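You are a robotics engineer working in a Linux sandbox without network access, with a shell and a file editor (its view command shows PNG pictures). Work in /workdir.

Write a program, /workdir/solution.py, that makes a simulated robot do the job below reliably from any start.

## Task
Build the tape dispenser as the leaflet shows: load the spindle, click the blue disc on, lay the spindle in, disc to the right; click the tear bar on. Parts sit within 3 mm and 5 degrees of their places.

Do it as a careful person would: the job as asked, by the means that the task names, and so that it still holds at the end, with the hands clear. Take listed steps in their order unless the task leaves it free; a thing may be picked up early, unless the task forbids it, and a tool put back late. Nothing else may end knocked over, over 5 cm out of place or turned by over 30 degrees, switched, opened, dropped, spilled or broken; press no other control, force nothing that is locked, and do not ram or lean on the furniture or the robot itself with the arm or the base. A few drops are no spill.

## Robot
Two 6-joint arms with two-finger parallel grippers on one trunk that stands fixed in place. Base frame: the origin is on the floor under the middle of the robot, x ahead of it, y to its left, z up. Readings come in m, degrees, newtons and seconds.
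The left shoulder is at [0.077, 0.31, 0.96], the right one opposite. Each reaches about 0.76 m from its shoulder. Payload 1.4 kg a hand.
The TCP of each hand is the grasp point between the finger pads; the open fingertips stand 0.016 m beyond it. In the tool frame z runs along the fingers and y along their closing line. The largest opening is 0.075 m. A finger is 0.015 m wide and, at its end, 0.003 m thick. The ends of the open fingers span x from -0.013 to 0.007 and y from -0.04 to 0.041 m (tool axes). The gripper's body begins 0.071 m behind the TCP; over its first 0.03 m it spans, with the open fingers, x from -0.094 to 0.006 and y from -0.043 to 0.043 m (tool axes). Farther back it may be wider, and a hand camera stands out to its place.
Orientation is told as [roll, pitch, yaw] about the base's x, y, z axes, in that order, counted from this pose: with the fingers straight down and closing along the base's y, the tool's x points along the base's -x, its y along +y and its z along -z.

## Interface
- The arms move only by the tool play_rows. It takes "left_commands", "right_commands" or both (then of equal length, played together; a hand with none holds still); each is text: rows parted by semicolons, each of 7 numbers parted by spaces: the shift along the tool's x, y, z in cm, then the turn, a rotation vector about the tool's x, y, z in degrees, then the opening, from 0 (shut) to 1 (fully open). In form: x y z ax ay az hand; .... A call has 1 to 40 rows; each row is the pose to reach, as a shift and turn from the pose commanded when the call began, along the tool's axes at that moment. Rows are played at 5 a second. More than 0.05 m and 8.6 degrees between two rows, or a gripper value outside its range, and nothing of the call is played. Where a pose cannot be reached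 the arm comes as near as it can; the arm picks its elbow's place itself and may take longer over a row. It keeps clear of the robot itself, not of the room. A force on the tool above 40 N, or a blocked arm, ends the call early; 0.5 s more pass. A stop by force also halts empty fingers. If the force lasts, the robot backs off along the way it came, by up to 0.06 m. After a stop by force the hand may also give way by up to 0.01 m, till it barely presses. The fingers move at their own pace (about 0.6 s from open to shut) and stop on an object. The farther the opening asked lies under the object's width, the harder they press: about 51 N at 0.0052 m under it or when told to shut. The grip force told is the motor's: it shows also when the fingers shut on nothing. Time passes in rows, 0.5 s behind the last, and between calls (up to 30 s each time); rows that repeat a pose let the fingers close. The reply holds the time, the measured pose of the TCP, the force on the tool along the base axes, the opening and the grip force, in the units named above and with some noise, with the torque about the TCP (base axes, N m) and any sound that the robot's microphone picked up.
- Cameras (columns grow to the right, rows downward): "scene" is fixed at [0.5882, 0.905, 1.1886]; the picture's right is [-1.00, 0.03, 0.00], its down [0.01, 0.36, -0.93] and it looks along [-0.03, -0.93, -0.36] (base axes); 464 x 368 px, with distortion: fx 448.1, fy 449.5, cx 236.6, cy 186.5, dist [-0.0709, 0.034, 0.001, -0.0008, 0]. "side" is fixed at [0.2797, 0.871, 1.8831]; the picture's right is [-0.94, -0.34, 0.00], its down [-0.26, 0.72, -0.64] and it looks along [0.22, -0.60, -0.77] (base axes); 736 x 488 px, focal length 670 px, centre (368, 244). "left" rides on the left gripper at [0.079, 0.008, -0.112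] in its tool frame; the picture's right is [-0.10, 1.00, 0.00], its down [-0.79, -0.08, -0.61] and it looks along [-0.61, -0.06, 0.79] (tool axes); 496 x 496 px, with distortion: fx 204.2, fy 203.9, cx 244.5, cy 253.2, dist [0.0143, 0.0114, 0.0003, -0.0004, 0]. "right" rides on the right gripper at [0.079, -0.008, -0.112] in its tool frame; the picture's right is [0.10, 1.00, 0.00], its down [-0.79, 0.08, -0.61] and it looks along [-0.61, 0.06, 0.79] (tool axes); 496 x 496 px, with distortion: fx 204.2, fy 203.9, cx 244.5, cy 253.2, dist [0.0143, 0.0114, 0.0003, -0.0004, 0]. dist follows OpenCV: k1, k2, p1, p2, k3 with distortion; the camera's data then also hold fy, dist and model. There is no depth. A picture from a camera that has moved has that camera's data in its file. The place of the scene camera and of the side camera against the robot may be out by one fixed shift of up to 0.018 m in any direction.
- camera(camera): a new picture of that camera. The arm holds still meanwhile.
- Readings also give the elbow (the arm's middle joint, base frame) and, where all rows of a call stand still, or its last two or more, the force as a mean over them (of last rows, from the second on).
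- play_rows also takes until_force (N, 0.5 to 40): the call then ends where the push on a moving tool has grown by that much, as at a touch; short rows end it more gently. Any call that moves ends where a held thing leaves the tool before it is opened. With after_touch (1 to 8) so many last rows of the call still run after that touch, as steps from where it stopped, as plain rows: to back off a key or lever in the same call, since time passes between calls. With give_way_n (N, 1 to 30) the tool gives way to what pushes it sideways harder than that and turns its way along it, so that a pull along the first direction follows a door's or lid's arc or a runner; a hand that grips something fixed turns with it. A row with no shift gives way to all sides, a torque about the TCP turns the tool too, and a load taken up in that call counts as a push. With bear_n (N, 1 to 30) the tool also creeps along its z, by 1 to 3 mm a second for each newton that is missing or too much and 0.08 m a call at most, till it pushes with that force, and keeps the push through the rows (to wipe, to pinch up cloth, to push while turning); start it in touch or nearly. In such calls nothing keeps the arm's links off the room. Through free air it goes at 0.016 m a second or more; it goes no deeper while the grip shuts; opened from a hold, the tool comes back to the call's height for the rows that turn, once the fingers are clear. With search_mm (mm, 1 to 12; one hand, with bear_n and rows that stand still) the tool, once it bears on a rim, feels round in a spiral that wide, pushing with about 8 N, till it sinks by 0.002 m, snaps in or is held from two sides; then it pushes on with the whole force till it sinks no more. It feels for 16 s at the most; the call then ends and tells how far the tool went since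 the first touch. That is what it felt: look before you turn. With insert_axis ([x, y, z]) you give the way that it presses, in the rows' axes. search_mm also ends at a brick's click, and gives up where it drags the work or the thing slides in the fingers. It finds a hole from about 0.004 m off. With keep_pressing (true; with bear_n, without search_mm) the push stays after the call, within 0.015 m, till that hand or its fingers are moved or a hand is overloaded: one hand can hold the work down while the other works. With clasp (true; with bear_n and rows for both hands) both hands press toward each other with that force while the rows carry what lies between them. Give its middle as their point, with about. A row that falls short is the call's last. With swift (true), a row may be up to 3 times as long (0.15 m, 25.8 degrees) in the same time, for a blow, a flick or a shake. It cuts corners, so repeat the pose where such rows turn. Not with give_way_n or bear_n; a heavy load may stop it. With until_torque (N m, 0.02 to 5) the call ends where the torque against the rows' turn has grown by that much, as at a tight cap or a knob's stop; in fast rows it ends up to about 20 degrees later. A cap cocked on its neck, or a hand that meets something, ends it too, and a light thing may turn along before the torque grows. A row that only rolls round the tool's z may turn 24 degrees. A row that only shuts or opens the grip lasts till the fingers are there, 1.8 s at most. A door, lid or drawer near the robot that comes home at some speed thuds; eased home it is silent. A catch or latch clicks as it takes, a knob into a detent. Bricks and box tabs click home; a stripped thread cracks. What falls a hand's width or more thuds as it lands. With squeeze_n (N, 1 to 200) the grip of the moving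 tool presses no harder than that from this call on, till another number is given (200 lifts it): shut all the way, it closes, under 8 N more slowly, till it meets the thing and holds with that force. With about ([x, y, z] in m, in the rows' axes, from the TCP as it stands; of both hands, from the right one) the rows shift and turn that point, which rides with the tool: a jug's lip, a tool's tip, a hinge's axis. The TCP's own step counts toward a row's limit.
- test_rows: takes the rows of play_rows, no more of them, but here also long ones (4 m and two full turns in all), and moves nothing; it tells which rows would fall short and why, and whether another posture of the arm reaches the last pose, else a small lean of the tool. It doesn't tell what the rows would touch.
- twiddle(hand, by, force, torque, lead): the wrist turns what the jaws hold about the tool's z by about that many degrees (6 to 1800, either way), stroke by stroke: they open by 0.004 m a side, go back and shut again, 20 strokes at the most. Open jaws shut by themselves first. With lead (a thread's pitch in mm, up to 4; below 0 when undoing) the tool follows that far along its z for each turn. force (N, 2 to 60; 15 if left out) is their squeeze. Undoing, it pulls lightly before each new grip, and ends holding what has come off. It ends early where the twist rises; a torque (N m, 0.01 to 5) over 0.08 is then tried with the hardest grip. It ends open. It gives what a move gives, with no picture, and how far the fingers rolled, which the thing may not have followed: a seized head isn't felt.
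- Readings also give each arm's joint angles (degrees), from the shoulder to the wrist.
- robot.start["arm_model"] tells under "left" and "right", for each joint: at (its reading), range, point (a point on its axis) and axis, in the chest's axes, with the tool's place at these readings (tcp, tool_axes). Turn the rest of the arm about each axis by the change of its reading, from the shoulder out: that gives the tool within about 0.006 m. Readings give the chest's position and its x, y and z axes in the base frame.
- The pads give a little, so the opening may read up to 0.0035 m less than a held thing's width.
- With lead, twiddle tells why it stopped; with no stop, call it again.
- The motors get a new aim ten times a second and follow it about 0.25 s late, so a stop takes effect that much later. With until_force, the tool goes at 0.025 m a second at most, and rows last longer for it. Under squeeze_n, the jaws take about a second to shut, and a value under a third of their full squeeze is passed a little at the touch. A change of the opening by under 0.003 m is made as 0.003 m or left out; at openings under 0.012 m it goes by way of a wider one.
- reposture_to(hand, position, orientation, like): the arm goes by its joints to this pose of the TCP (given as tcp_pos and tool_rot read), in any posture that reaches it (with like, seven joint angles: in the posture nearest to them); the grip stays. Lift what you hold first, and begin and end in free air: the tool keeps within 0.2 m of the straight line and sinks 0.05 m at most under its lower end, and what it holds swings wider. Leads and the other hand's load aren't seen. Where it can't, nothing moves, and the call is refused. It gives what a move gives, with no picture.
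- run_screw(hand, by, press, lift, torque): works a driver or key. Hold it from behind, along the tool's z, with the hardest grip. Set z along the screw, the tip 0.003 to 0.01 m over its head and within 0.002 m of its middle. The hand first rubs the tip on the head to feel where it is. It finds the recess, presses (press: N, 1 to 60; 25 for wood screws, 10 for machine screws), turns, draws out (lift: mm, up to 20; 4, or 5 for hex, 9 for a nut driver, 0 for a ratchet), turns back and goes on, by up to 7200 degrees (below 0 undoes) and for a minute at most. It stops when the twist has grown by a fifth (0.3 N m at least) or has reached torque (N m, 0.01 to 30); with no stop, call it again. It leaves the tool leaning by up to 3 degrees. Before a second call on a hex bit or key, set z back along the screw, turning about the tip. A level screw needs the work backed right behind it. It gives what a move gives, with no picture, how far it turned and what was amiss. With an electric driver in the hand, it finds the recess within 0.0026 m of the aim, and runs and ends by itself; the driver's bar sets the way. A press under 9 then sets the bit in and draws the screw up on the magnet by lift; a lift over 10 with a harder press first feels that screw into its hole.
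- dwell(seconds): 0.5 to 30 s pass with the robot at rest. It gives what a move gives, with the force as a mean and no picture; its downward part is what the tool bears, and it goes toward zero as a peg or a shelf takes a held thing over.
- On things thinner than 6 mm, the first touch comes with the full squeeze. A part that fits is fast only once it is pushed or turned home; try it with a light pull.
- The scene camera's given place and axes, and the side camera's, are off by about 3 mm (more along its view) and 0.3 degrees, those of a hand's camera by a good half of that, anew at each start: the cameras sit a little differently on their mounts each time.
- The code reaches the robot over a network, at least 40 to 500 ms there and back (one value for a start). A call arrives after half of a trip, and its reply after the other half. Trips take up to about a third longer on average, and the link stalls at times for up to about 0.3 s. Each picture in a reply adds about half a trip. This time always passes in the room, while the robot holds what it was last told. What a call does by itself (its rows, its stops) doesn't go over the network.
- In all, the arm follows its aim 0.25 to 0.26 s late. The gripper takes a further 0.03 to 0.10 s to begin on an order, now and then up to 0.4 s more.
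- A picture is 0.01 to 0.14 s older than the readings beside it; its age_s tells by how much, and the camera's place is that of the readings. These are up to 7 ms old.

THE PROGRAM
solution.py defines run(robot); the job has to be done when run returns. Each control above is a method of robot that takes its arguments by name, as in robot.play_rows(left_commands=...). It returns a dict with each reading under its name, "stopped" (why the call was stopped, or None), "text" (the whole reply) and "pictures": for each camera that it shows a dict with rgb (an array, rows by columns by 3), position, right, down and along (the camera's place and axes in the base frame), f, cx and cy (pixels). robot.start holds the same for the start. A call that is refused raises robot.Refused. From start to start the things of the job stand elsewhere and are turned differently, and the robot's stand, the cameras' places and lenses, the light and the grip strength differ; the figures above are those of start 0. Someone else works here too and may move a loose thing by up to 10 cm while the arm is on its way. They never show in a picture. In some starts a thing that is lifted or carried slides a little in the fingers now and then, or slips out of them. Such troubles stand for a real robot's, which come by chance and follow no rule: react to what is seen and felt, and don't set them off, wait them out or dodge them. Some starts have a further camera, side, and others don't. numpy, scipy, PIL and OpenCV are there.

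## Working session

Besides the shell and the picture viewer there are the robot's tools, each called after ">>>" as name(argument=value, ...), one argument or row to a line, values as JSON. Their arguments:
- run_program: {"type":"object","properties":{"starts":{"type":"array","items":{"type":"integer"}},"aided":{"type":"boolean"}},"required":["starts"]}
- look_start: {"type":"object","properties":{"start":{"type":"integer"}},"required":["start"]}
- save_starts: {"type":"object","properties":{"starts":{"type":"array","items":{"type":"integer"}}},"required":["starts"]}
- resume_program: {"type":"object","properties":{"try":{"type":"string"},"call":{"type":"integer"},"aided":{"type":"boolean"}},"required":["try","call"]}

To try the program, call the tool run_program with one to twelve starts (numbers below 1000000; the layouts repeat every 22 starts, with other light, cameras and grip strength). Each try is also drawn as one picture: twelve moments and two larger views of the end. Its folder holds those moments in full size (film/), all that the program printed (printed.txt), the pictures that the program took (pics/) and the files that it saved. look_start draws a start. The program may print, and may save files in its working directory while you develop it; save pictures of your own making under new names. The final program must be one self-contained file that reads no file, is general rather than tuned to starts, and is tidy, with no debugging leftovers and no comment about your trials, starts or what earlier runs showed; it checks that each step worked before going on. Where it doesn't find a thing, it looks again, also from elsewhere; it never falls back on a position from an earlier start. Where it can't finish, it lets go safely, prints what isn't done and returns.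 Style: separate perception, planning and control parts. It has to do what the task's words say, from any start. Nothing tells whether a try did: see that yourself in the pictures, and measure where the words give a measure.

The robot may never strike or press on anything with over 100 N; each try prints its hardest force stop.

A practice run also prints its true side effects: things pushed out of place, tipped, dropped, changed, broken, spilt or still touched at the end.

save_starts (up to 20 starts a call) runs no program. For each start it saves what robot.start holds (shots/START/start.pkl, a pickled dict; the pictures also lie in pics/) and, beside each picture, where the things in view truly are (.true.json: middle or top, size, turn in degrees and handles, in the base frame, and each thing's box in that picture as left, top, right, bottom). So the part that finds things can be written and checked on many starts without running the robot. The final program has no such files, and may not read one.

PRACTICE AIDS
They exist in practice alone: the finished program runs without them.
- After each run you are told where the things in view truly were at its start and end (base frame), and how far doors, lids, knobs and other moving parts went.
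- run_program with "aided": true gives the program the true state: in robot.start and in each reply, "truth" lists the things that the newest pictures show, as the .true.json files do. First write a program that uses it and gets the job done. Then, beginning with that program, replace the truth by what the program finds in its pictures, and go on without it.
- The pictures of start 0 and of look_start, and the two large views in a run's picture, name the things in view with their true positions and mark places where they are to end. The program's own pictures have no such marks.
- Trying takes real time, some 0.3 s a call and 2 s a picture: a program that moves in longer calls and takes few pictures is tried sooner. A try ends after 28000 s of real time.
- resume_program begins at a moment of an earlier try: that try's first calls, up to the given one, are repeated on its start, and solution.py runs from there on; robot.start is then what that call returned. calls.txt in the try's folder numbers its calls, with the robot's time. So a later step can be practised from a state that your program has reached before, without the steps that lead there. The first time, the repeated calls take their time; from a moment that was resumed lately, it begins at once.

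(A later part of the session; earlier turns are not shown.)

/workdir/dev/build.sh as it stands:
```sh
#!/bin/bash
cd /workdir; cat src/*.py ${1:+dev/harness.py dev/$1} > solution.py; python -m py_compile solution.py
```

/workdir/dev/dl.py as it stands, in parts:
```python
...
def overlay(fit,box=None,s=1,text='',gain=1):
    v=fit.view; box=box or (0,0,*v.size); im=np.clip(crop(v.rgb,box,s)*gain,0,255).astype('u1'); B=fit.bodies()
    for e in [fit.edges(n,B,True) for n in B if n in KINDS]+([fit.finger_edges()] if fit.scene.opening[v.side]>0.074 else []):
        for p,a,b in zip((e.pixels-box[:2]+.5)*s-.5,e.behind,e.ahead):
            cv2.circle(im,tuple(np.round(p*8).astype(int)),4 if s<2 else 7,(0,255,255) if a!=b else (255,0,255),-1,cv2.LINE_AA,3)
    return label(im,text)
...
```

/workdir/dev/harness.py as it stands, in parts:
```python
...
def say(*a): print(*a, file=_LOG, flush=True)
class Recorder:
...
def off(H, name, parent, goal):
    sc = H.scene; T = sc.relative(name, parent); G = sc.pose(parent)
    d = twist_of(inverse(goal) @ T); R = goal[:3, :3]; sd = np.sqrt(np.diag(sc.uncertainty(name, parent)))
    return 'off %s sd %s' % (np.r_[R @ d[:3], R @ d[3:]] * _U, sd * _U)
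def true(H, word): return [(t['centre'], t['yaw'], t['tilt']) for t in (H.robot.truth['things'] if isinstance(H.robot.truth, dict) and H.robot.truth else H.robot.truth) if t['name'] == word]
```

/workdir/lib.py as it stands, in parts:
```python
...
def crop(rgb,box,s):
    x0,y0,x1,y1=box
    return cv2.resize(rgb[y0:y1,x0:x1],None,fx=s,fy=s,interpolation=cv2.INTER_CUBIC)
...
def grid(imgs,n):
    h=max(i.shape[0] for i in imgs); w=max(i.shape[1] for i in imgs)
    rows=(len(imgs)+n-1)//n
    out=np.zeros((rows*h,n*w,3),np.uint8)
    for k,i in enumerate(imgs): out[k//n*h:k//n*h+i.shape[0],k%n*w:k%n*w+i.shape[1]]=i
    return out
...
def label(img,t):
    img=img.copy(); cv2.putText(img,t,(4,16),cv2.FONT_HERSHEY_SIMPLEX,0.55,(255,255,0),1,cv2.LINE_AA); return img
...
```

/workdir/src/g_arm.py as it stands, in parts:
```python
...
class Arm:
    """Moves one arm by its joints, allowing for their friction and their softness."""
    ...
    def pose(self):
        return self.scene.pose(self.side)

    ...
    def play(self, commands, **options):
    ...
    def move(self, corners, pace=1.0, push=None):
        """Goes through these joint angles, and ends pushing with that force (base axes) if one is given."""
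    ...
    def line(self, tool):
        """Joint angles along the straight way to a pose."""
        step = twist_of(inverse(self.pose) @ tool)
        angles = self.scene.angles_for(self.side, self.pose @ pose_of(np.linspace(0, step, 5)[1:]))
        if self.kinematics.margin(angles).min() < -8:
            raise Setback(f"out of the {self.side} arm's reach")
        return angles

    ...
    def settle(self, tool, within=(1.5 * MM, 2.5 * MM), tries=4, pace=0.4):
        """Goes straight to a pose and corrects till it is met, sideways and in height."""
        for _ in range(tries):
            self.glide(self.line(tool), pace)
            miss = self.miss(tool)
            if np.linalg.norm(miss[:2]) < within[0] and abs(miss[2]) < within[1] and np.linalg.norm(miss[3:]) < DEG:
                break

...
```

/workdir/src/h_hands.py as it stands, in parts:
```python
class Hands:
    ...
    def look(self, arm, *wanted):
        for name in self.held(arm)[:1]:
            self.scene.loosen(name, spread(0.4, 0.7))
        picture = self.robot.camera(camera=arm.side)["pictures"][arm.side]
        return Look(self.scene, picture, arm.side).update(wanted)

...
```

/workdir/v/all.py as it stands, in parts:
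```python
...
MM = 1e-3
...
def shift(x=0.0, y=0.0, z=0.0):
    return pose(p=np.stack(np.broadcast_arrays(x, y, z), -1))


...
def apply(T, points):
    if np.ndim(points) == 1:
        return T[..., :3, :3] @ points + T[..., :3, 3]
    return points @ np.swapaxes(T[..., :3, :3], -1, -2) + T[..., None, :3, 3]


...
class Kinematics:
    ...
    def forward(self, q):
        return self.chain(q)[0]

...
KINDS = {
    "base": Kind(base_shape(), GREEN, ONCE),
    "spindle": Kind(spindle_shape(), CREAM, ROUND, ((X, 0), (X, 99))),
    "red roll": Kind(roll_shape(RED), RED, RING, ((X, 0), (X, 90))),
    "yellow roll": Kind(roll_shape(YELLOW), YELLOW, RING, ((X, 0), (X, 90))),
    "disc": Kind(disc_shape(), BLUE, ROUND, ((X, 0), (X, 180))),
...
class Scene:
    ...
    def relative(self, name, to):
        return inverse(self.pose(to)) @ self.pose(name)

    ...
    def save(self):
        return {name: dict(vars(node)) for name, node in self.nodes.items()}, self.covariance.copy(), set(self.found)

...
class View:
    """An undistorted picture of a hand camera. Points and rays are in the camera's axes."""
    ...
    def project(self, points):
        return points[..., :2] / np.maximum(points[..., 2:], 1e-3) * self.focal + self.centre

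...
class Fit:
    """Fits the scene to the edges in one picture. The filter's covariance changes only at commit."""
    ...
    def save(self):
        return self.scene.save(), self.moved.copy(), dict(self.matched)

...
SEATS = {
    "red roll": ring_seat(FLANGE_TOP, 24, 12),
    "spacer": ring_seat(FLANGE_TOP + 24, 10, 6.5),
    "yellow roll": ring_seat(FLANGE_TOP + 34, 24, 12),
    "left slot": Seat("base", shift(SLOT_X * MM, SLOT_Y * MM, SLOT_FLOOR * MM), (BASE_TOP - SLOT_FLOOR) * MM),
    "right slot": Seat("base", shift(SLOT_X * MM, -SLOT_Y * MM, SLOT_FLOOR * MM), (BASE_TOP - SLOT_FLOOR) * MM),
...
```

```bash
cd /workdir; R=$(ls -d runs/* | tail -1); echo $R; cat $R/printed.txt $R/dev.txt; tail -3 $R/calls.txt | cut -c1-200
```

```text
runs/010_start3
  2 move r at [ 237.7 -448.8 1047.9] miss [ 2.3 -1.2  2.1 -0.4 -0.5 -0. ] F [ 2.1 -0.9  1.4] w 75.0
  4 move l at [ 259.4  219.7 1069.2] miss [ 0.6  0.3  0.8 -0.5 -0.4  0.4] F [ 0.9 -1.6  0.9] w 75.0
  5 look l 4.3s  
  6 move l at [ 241.5  450.1 1049.8] miss [ 1.  -1.4  0.4 -0.  -0.1 -0.1] F [-0.9 -2.6 -2.5] w 75.0
  7 move r at [ 258.8 -220.8 1068.4] miss [ 1.2  0.8  1.6 -0.1  0.2  0.2] F [ 1.3 -0.2  2.1] w 75.0
  8 look r 2.2s tear bar 32/0.70 
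  9 move r at [ 236.4 -454.6 1042.9] miss [-1.8  1.7  0.3 -0.3  0.1 -0.1] F [-0.4  1.5 -2. ] w 75.0
 10 move l at [ 398.7  120.2 1019.7] miss [-0.3 -0.4 -1.3  0.4  0.1 -0.2] F [-3.9  2.5 -2. ] w 75.0
 11 look l 1.5s  
CHECKPOINT 11 survey
 12 move l at [ 239.   447.4 1050.1] miss [ 0.8  1.9 -0.1 -0.1 -0.2 -0.2] F [1.8 1.2 1.5] w 75.0
 13 move r at [ 407.5 -141.1  868.5] miss [-0.4 -1.2 -3.3 -0.2  0.2  0.1] F [-0.5 -0.3  2.1] w 75.0
 14 look r 1.4s first plate 79/0.86 
 15 move r at [ 422.4 -137.3  838.3] miss [ 0.5 -1.4 -0.3 -0.3  0.2 -0. ] F [-1.   0.2  2. ] w 26.0
 16 look r 1.3s first plate 90/0.83 
 17 move r at [ 424.7 -138.9  838.3] miss [-1.6 -0.1 -0.2  0.2  0.2  0. ] F [-2.9 -1.3 -0.2] w 26.0
 18 move r at [ 432.6 -139.   818.3] miss [ 1.4 -0.1  0.7  0.4 -0.3  0.1] F [-3.7 -1.4  1.4] w 26.0
 20 look r 1.7s first plate 41/0.80  | in hand [28.9  0.4 54.2]
 21 move r at [ 430.6 -139.   865.7] miss [ 2.1  0.2  2.9  0.1 -0.3 -0.1] F [ 0.6 -0.3 -3.2] w 7.0
 22 look r 1.6s first plate 58/0.85  | in hand [26.4  0.3 53.9]
 23 move r at [439.5  87.1 864.2] miss [ 1.5  0.  -0.6 -0.3 -0.2  0. ] F [-5.  -6.3 -1. ] w 7.0
 24 look r 1.5s base 175/0.85 first plate 58/0.50  | in hand [26.2  0.1 53.4]
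 25 move r at [442.3  84.8 846.6] miss [-0.3  0.8 -0.6 -0.   0.2  0.1] F [-0.6 -0.9  1.4] w 7.0
 26 look r 1.5s base 203/0.85 first plate 58/0.48  | in hand [26.3  0.3 53.3]
off [-0.5 -0.5 30.8  0.1  0.  -0.1] sd [0.9 0.6 1.3 0.3 1.  1.2]
CHECKPOINT 26 hover
 27 move r at [440.6  85.8 841.3] miss [-0.6  0.4 -0.5 -0.1  0.1  0. ] F [-0.2 -0.4  1.6] w 7.0
 28 move r at [440.1  87.1 840.4] miss [-0.1 -0.9  0.4  0.1  0.1  0. ] F [-3.4 -4.4  0.1] w 7.0
 29 move r at [441.2  86.7 841. ] miss [-1.2 -0.5 -0.1 -0.1  0.1  0. ] F [-0.4 -0.2 -0. ] w 7.0
 30 move r at [439.5  85.9 839.8] miss [ 0.5  0.3  1.  -0.1 -0.1 -0.1] F [3.8 4.2 0.5] w 7.0
 31 look r 1.6s first plate 58/0.49  | in hand [26.   0.4 53.3]
off [-0.9  0.4 23.2  0.1  0.   0.2] sd [0.9 0.7 1.3 0.3 0.9 1.3]
 32 move r at [438.7  86.4 840.4] miss [ 0.5  0.   0.4  0.1 -0.  -0.2] F [-3.6 -4.8 -0.3] w 7.0
 33 move r at [440.   86.  840.9] miss [-0.8  0.4 -0.2 -0.   0.   0.3] F [-1.9 -2.9 -0.2] w 7.0
 34 move r at [441.1  89.1 843.5] miss [-1.8 -2.7 -2.8 -0.4  0.4 -0.2] F [-4.1 -5.2 -0.4] w 7.0
 35 move r at [438.7  85.3 839.2] miss [ 0.5  1.1  1.5  0.2 -0.2  0. ] F [2.4 2.9 0.1] w 7.0
 36 look r 1.4s first plate 58/0.44  | in hand [26.   0.5 53.3]
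off [-2.4  0.3 23.1  0.1  0.3  0.1] sd [0.9 0.7 1.3 0.3 0.9 1.4]
 37 move r at [437.9  85.9 840.2] miss [ 0.9  0.7  0.6  0.1 -0.3 -0.1] F [-3.9 -4.6 -0.7] w 7.0
 38 move r at [439.4  87.4 841. ] miss [-0.5 -0.8 -0.2 -0.2  0.  -0.1] F [-4.8 -6.  -0.6] w 7.0
 39 move r at [437.9  86.5 839.6] miss [ 1.   0.1  1.1  0.  -0.2 -0.1] F [ 1.5  2.2 -0.4] w 7.0
 40 move r at [439.1  85.3 841.7] miss [-0.2  1.3 -0.9  0.2 -0.   0.3] F [-2.9 -3.7 -1.9] w 7.0
 41 look r 1.7s first plate 60/0.50  | in hand [26.2  0.6 53.3]
off [-1.2 -0.6 26.2 -0.1 -0.1 -0. ] sd [0.9 0.7 1.3 0.3 1.  1.4]
 42 move r at [437.9  86.3 841.2] miss [ 1.1  0.5 -0.3 -0.2 -0.1 -0.1] F [-0.9 -1.1  1. ] w 7.0
 43 move r at [438.6  86.  839. ] miss [ 0.3  0.7  1.8  0.1 -0.2 -0.1] F [-1.1 -0.9  0.2] w 7.0
 44 move r at [439.4  87.  842.4] miss [-0.5 -0.3 -1.5  0.1  0.2 -0. ] F [-0.8 -1.  -1.4] w 7.0
 45 move r at [439.4  87.6 840.2] miss [-0.4 -0.8  0.6 -0.3  0.1  0. ] F [-2.1 -2.1 -1.2] w 7.0
 46 look r 1.4s first plate 60/0.54  | in hand [26.3  0.6 53.3]
off [ 0.2  0.9 24.6 -0.   0.1  0.2] sd [0.9 0.8 1.3 0.3 0.8 1.5]
CHECKPOINT 46 low
44 87.4 s play_rows
45 89.1 s play_rows
46 89.4 s camera
```

```bash
cd /workdir/dev; export OMP_NUM_THREADS=1 OPENBLAS_NUM_THREADS=1; cat >> dl.py <<'EOF'
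import io
def load(f):
    class Un(pickle.Unpickler):
        def persistent_load(s,i): return None if i=='robot' else globals()[i[6:]]
    return Un(io.BytesIO(f) if isinstance(f,bytes) else open(f,'rb')).load()
def rundir(r): return sorted(glob.glob(f'/workdir/runs/{r}*'))[-1] if r!='.' else sorted(glob.glob('/workdir/runs/*'))[-1]
EOF
cat > show.py <<'EOF'
# show.py RUN half scale cols n1 n2 ...   (n with r = raw, n@name = centred on thing)
from dl import *
R=rundir(sys.argv[1]); half=int(sys.argv[2]); s=float(sys.argv[3]); cols=int(sys.argv[4]); ims=[]
for a in sys.argv[5:]:
    a,_,at=a.partition('@'); raw=a.endswith('r'); n=int(a.rstrip('r'))
    before,p,side,wanted,sc,tr=load(f'{R}/looks/{n:03d}.pkl'); v=View(p,side,sc); fit=Fit(sc,v)
    if at: nm=[k for k in KINDS if at in k][0]; c=v.project(apply(sc.relative(nm,v.camera),KINDS[nm].shape.middle))
    else: c=v.project(apply(sc.relative(side,v.camera),np.array([0,0,0.04])))
    x,y=np.clip(c-half,0,496-2*half).astype(int); box=(x,y,x+2*half,y+2*half)
    ims.append(label(np.clip(crop(v.rgb,box,s)*1.2,0,255).astype('u1'),a) if raw else overlay(fit,box,s,a,1.2))
save('a',grid(ims,cols))
EOF
python show.py 010 70 3.5 3 16 22 22r 26 26r 46r
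```

```text
(no output)
```

View /workdir/v/a.png

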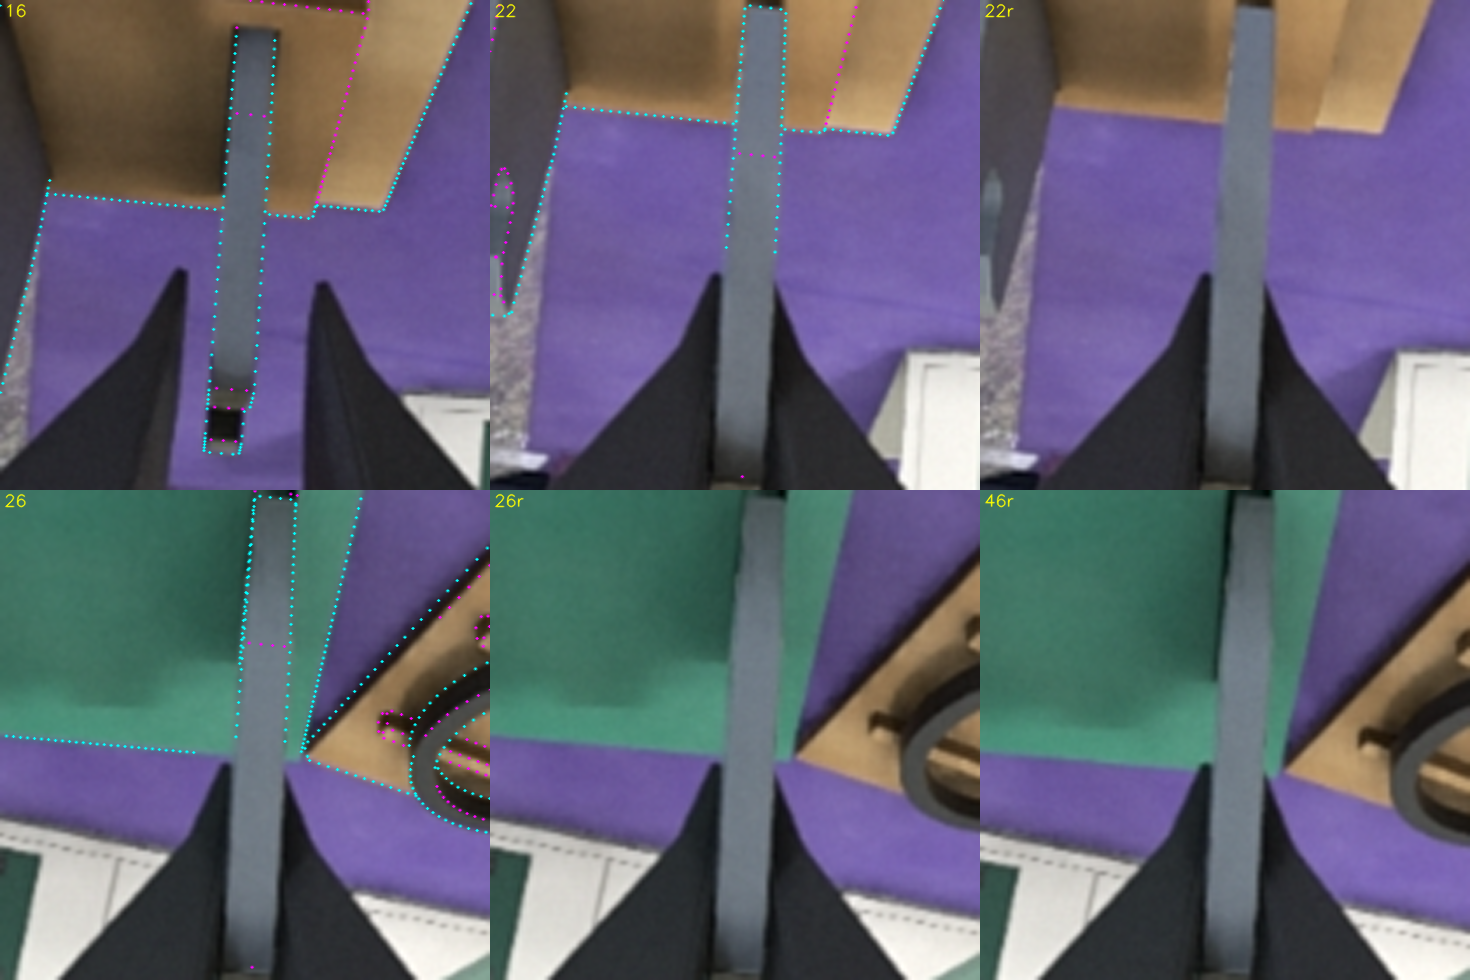

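```bash
cd /workdir/dev; cat >> harness.py <<'EOF'
def resume(robot, run, n):
    import glob
    robot = Recorder(robot, n); H, more = load(glob.glob('/workdir/runs/%s*/ck_%03d.pkl' % (run, n))[0], robot); return H, more
def brief(rep): return ' / '.join(l for l in rep['text'].split('\n') if not l.startswith(('left', 'right', 'chest', 'truth')))[:600]
EOF
cat > e3.py <<'EOF'
def run(robot):
    H, m = resume(robot, '010', 26); arm = H.arms[m['side']]; goal = m['goal']; name = 'first plate'; seat = SEATS['left slot']
    try:
        axis = arm.kinematics.forward(arm.command)[:3, :3].T @ arm.reading[:3, :3] @ arm.pose[:3, :3].T @ -Z
        rep = arm.play([arm.command] * 3, bear_n=15, search_mm=5, insert_axis=axis.tolist()); say(brief(rep), arm.force, off(H, name, 'base', goal))
        H.look(arm); say(off(H, name, 'base', goal), true(H, 'side plate'), true(H, 'dispenser base'))
    except Exception: _tb.print_exc()
EOF
./build.sh e3.py; cat > last.sh <<'EOF'
#!/bin/bash
cd /workdir; R=$(ls -d runs/${1}* | tail -1); echo $R; cat $R/printed.txt; cat $R/dev.txt
EOF
chmod +x last.sh
```

```text
(no output)
```

>>> resume_program(
  try="010_start3",
  call=26,
  aided=true,
)

```text
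start 3: the program ran to its end; ended at 79 s after 2 calls; force stops 0; side effects: td side0 is still touched; picture: runs/011_start3/film.png
truly, at the start (base frame, m): dispenser base middle [0.426, 0.026, 0.798], turned -69.0 degrees; side plate middle [0.435, -0.142, 0.804], turned -90.0 degrees; side plate middle [0.435, -0.198, 0.804], turned -90.0 degrees; tape spindle middle [0.34, 0.2, 0.827], turned -90.0 degrees; red tape roll middle [0.333, 0.392, 0.772], turned 26.0 degrees; yellow tape roll middle [0.465, 0.32, 0.778], turned -90.0 degrees; spacer ring middle [0.465, 0.2, 0.771], turned -90.0 degrees; blue end disc middle [0.345, -0.17, 0.773], turned -90.0 degrees; tear bar middle [0.259, -0.242, 0.765], turned -107.0 degrees; side plate board middle [0.365, -0.17, 0.762], turned -90.0 degrees; tape roll board middle [0.4, 0.26, 0.772], turned -90.0 degrees; tape dispenser leaflet middle [0.721, 0.177, 0.883], turned -84.0 degrees
truly, at the end (base frame, m): dispenser base middle [0.426, 0.026, 0.798], turned -69.0 degrees; side plate middle [0.443, 0.086, 0.81], turned -69.0 degrees; side plate middle [0.435, -0.198, 0.804], turned -90.0 degrees; tape spindle middle [0.34, 0.2, 0.827], turned -90.0 degrees; red tape roll middle [0.333, 0.392, 0.772], turned 26.0 degrees; yellow tape roll middle [0.465, 0.32, 0.778], turned -90.0 degrees; spacer ring middle [0.465, 0.2, 0.771], turned -90.0 degrees; blue end disc middle [0.345, -0.17, 0.773], turned -90.0 degrees; tear bar middle [0.259, -0.242, 0.765], turned -107.0 degrees; tape roll board middle [0.4, 0.26, 0.772], turned -90.0 degrees; side plate board middle [0.365, -0.17, 0.762], turned -90.0 degrees; tape dispenser leaflet middle [0.721, 0.177, 0.883], turned -84.0 degrees
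```

```bash
/workdir/dev/last.sh
```

```text
runs/011_start3
   ! 27 {'the right tool went since the first touch': [-0.001, 0.0014, -0.003]}
time_s: 78.2 / the right tool went since the first touch: [-0.001, 0.0014, -0.003] [-3.8 -2.6  9.3] off [-1.3 -2.3  6.9 -1.8  2.8  0.1] sd [1.2 0.9 1.5 0.3 1.  1.2]
 28 look r 2.4s first plate 42/0.54  | in hand [26.2  0.5 53.3]
off [-2.9 -0.2  8.6 -1.6  2.9 -0.1] sd [1.  0.7 1.3 0.4 1.1 1.3] [([0.443, 0.086, 0.81], -69.0, 4), ([0.435, -0.198, 0.804], -90.0, 0)] [([0.426, 0.026, 0.798], -69.0, 0)]
```

```bash
cd /workdir/dev; cat > e3.py <<'EOF'
def run(robot):
    H, m = resume(robot, '010', 26); arm = H.arms[m['side']]; goal = m['goal']; name = 'first plate'; seat = SEATS['left slot']; sc = H.scene
    Arm.move = _move
    try:
        def tool(x, y, h): return sc.pose('base') @ shift(x * MM, y * MM, h * MM) @ goal @ sc.relative(arm.side, name)
        for x, y in [(0, 0), (-2, 0), (-2, -1), (-2, -2), (-2, -3), (-2, -4), (-2, 1), (-2, 2), (-2, 3), (-4, -1), (-6, -1), (1, -1), (3, -1)]:
            arm.settle(tool(x, y, 30), within=(0.8 * MM, 2 * MM)); a = off(H, name, 'base', goal)[:35]
            arm.move(arm.line(tool(x, y, 15)), pace=0.1); say((x, y), a, '->', off(H, name, 'base', goal)[:36], arm.force)
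            arm.move(arm.line(tool(x, y, 32)), pace=0.3)
        H.look(arm); say(off(H, name, 'base', goal), true(H, 'side plate'), true(H, 'dispenser base'))
    except Exception: _tb.print_exc()
EOF
./build.sh e3.py
```

```text
(no output)
```

>>> resume_program(
  try="010_start3",
  call=26,
  aided=true,
)

```text
start 3: the program ran to its end; ended at 170 s after 57 calls; force stops 0; side effects: td side0 is still touched; picture: runs/012_start3/film.png
truly, at the start (base frame, m): dispenser base middle [0.426, 0.026, 0.798], turned -69.0 degrees; side plate middle [0.435, -0.142, 0.804], turned -90.0 degrees; side plate middle [0.435, -0.198, 0.804], turned -90.0 degrees; tape spindle middle [0.34, 0.2, 0.827], turned -90.0 degrees; red tape roll middle [0.333, 0.392, 0.772], turned 26.0 degrees; yellow tape roll middle [0.465, 0.32, 0.778], turned -90.0 degrees; spacer ring middle [0.465, 0.2, 0.771], turned -90.0 degrees; blue end disc middle [0.345, -0.17, 0.773], turned -90.0 degrees; tear bar middle [0.259, -0.242, 0.765], turned -107.0 degrees; side plate board middle [0.365, -0.17, 0.762], turned -90.0 degrees; tape roll board middle [0.4, 0.26, 0.772], turned -90.0 degrees; tape dispenser leaflet middle [0.721, 0.177, 0.883], turned -84.0 degrees
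truly, at the end (base frame, m): dispenser base middle [0.426, 0.026, 0.798], turned -69.0 degrees; side plate middle [0.443, 0.086, 0.832], turned -69.0 degrees; side plate middle [0.435, -0.198, 0.804], turned -90.0 degrees; tape spindle middle [0.34, 0.2, 0.827], turned -90.0 degrees; red tape roll middle [0.333, 0.392, 0.772], turned 26.0 degrees; yellow tape roll middle [0.465, 0.32, 0.778], turned -90.0 degrees; spacer ring middle [0.465, 0.2, 0.771], turned -90.0 degrees; blue end disc middle [0.345, -0.17, 0.773], turned -90.0 degrees; tear bar middle [0.259, -0.242, 0.765], turned -107.0 degrees; tape roll board middle [0.4, 0.26, 0.772], turned -90.0 degrees; side plate board middle [0.365, -0.17, 0.762], turned -90.0 degrees; tape dispenser leaflet middle [0.721, 0.177, 0.883], turned -84.0 degrees
```

```bash
/workdir/dev/last.sh
```

```text
runs/012_start3
(0, 0) off [-0.2  0.  29.8  0.1  0.1 -0.1] -> off [ 0.3 -0.3 15.3 -0.3  0.1  0.1]  [-0.2 -0.3  1.3]
(-2, 0) off [-2.1 -0.6 29.2 -0.   0.1 -0. ] -> off [-4.  -0.7 21.2 -0.   0.3 -0. ]  [-0.2  0.1 12.3]
(-2, -1) off [-1.8 -0.9 29.8 -0.   0.   0.1] -> off [-2.  -1.4 21.6 -0.   0.  -0. ]  [ 1.7  1.7 12.7]
(-2, -2) off [-2.8 -2.1 28.1  0.   0.1  0.1] -> off [-2.9 -2.5 21.5 -0.1  0.2  0. ]  [-3.2 -3.   9.8]
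(-2, -3) off [-2.1 -2.9 28.7  0.2  0.   0. ] -> off [-1.4 -1.6 21.4  0.3 -0.4  0.1]  [ 1.1  2.  13. ]
(-2, -4) off [-2.3 -3.7 30.   0.1  0.1 -0.1] -> off [-1.5 -2.9 21.5  0.4 -0.2  0.2]  [ 0.   1.  12.1]
(-2, 1) off [-2.1  1.  30.7  0.1 -0.2 -0. ] -> off [-2.3  0.1 21.1 -0.  -0.  -0.1]  [ 1.2  1.6 13.8]
(-2, 2) off [-1.8  1.8 30.3 -0.1 -0.  -0. ] -> off [-4.9  0.8 21.  -0.2  0.6  0.3]  [-2.9 -3.8  9.9]
(-2, 3) off [-2.1  2.6 30.7  0.   0.1 -0. ] -> off [ 4.5  3.4 24.1  0.2 -1.3 -0.3]  [-0.7  0.2 11.9]
(-4, -1) off [-3.2 -0.7 30.3  0.1 -0.1  0. ] -> off [-5.9 -2.  21.1 -0.1 -0.  -0.1]  [-0.7 -0.2 14.8]
(-6, -1) off [-6.8 -1.9 29.6  0.1  0.2 -0. ] -> off [-5.7 -1.1 21.6 -0.1 -0.  -0.1]  [ 0.8  1.5 13.3]
(1, -1) off [ 1.6 -1.2 31.7  0.  -0.   0. ] -> off [ 2.3 -1.3 18.1  0.  -0.3 -0.1]  [-0.2 -0.2  1.5]
(3, -1) off [ 3.4 -0.6 31.3  0.2 -0.1 -0.1] -> off [ 3.6 -1.3 23.4 -0.2 -0.5  0.2]  [-1.4  0.1 15.6]
 83 look r 1.6s first plate 58/0.48  | in hand [26.5  0.3 53.3]
off [ 0.3  0.5 30.6 -0.4  0.2  0.4] sd [0.9 0.7 1.3 0.3 1.  1.3] [([0.443, 0.086, 0.832], -69.0, 5), ([0.435, -0.198, 0.804], -90.0, 0)] [([0.426, 0.026, 0.798], -69.0, 0)]
```

```bash
cd /workdir; ls; wc -l src/*.py dev/*.py; ls runs | tail -5
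```

```text
__pycache__
akin.py
dev
ex1.py
ex2.py
ex3.py
ex_base.py
kin.py
lib.py
m
pics
runs
shots
solution.py
src
start0
v
  149 src/a_geometry.py
  269 src/b_models.py
  170 src/c_filter.py
  257 src/d_vision.py
  208 src/e_finder.py
  165 src/f_planning.py
  115 src/g_arm.py
   91 src/h_hands.py
   37 dev/dl.py
   26 dev/e1.py
   12 dev/e2.py
   11 dev/e3.py
    5 dev/ed.py
   42 dev/fing.py
   68 dev/harness.py
   17 dev/k1.py
    6 dev/k2.py
    5 dev/mk.py
   15 dev/p1.py
   14 dev/p2.py
   18 dev/rec.py
   11 dev/show.py
   25 dev/survey.py
   15 dev/t1.py
   12 dev/t2.py
   14 dev/t3.py
   13 dev/t4.py
    3 dev/t5.py
   17 dev/t6.py
    8 dev/t7.py
    8 dev/t8.py
    9 dev/t9.py
 1835 total
008_start21
009_start2
010_start3
011_start3
012_start3
```

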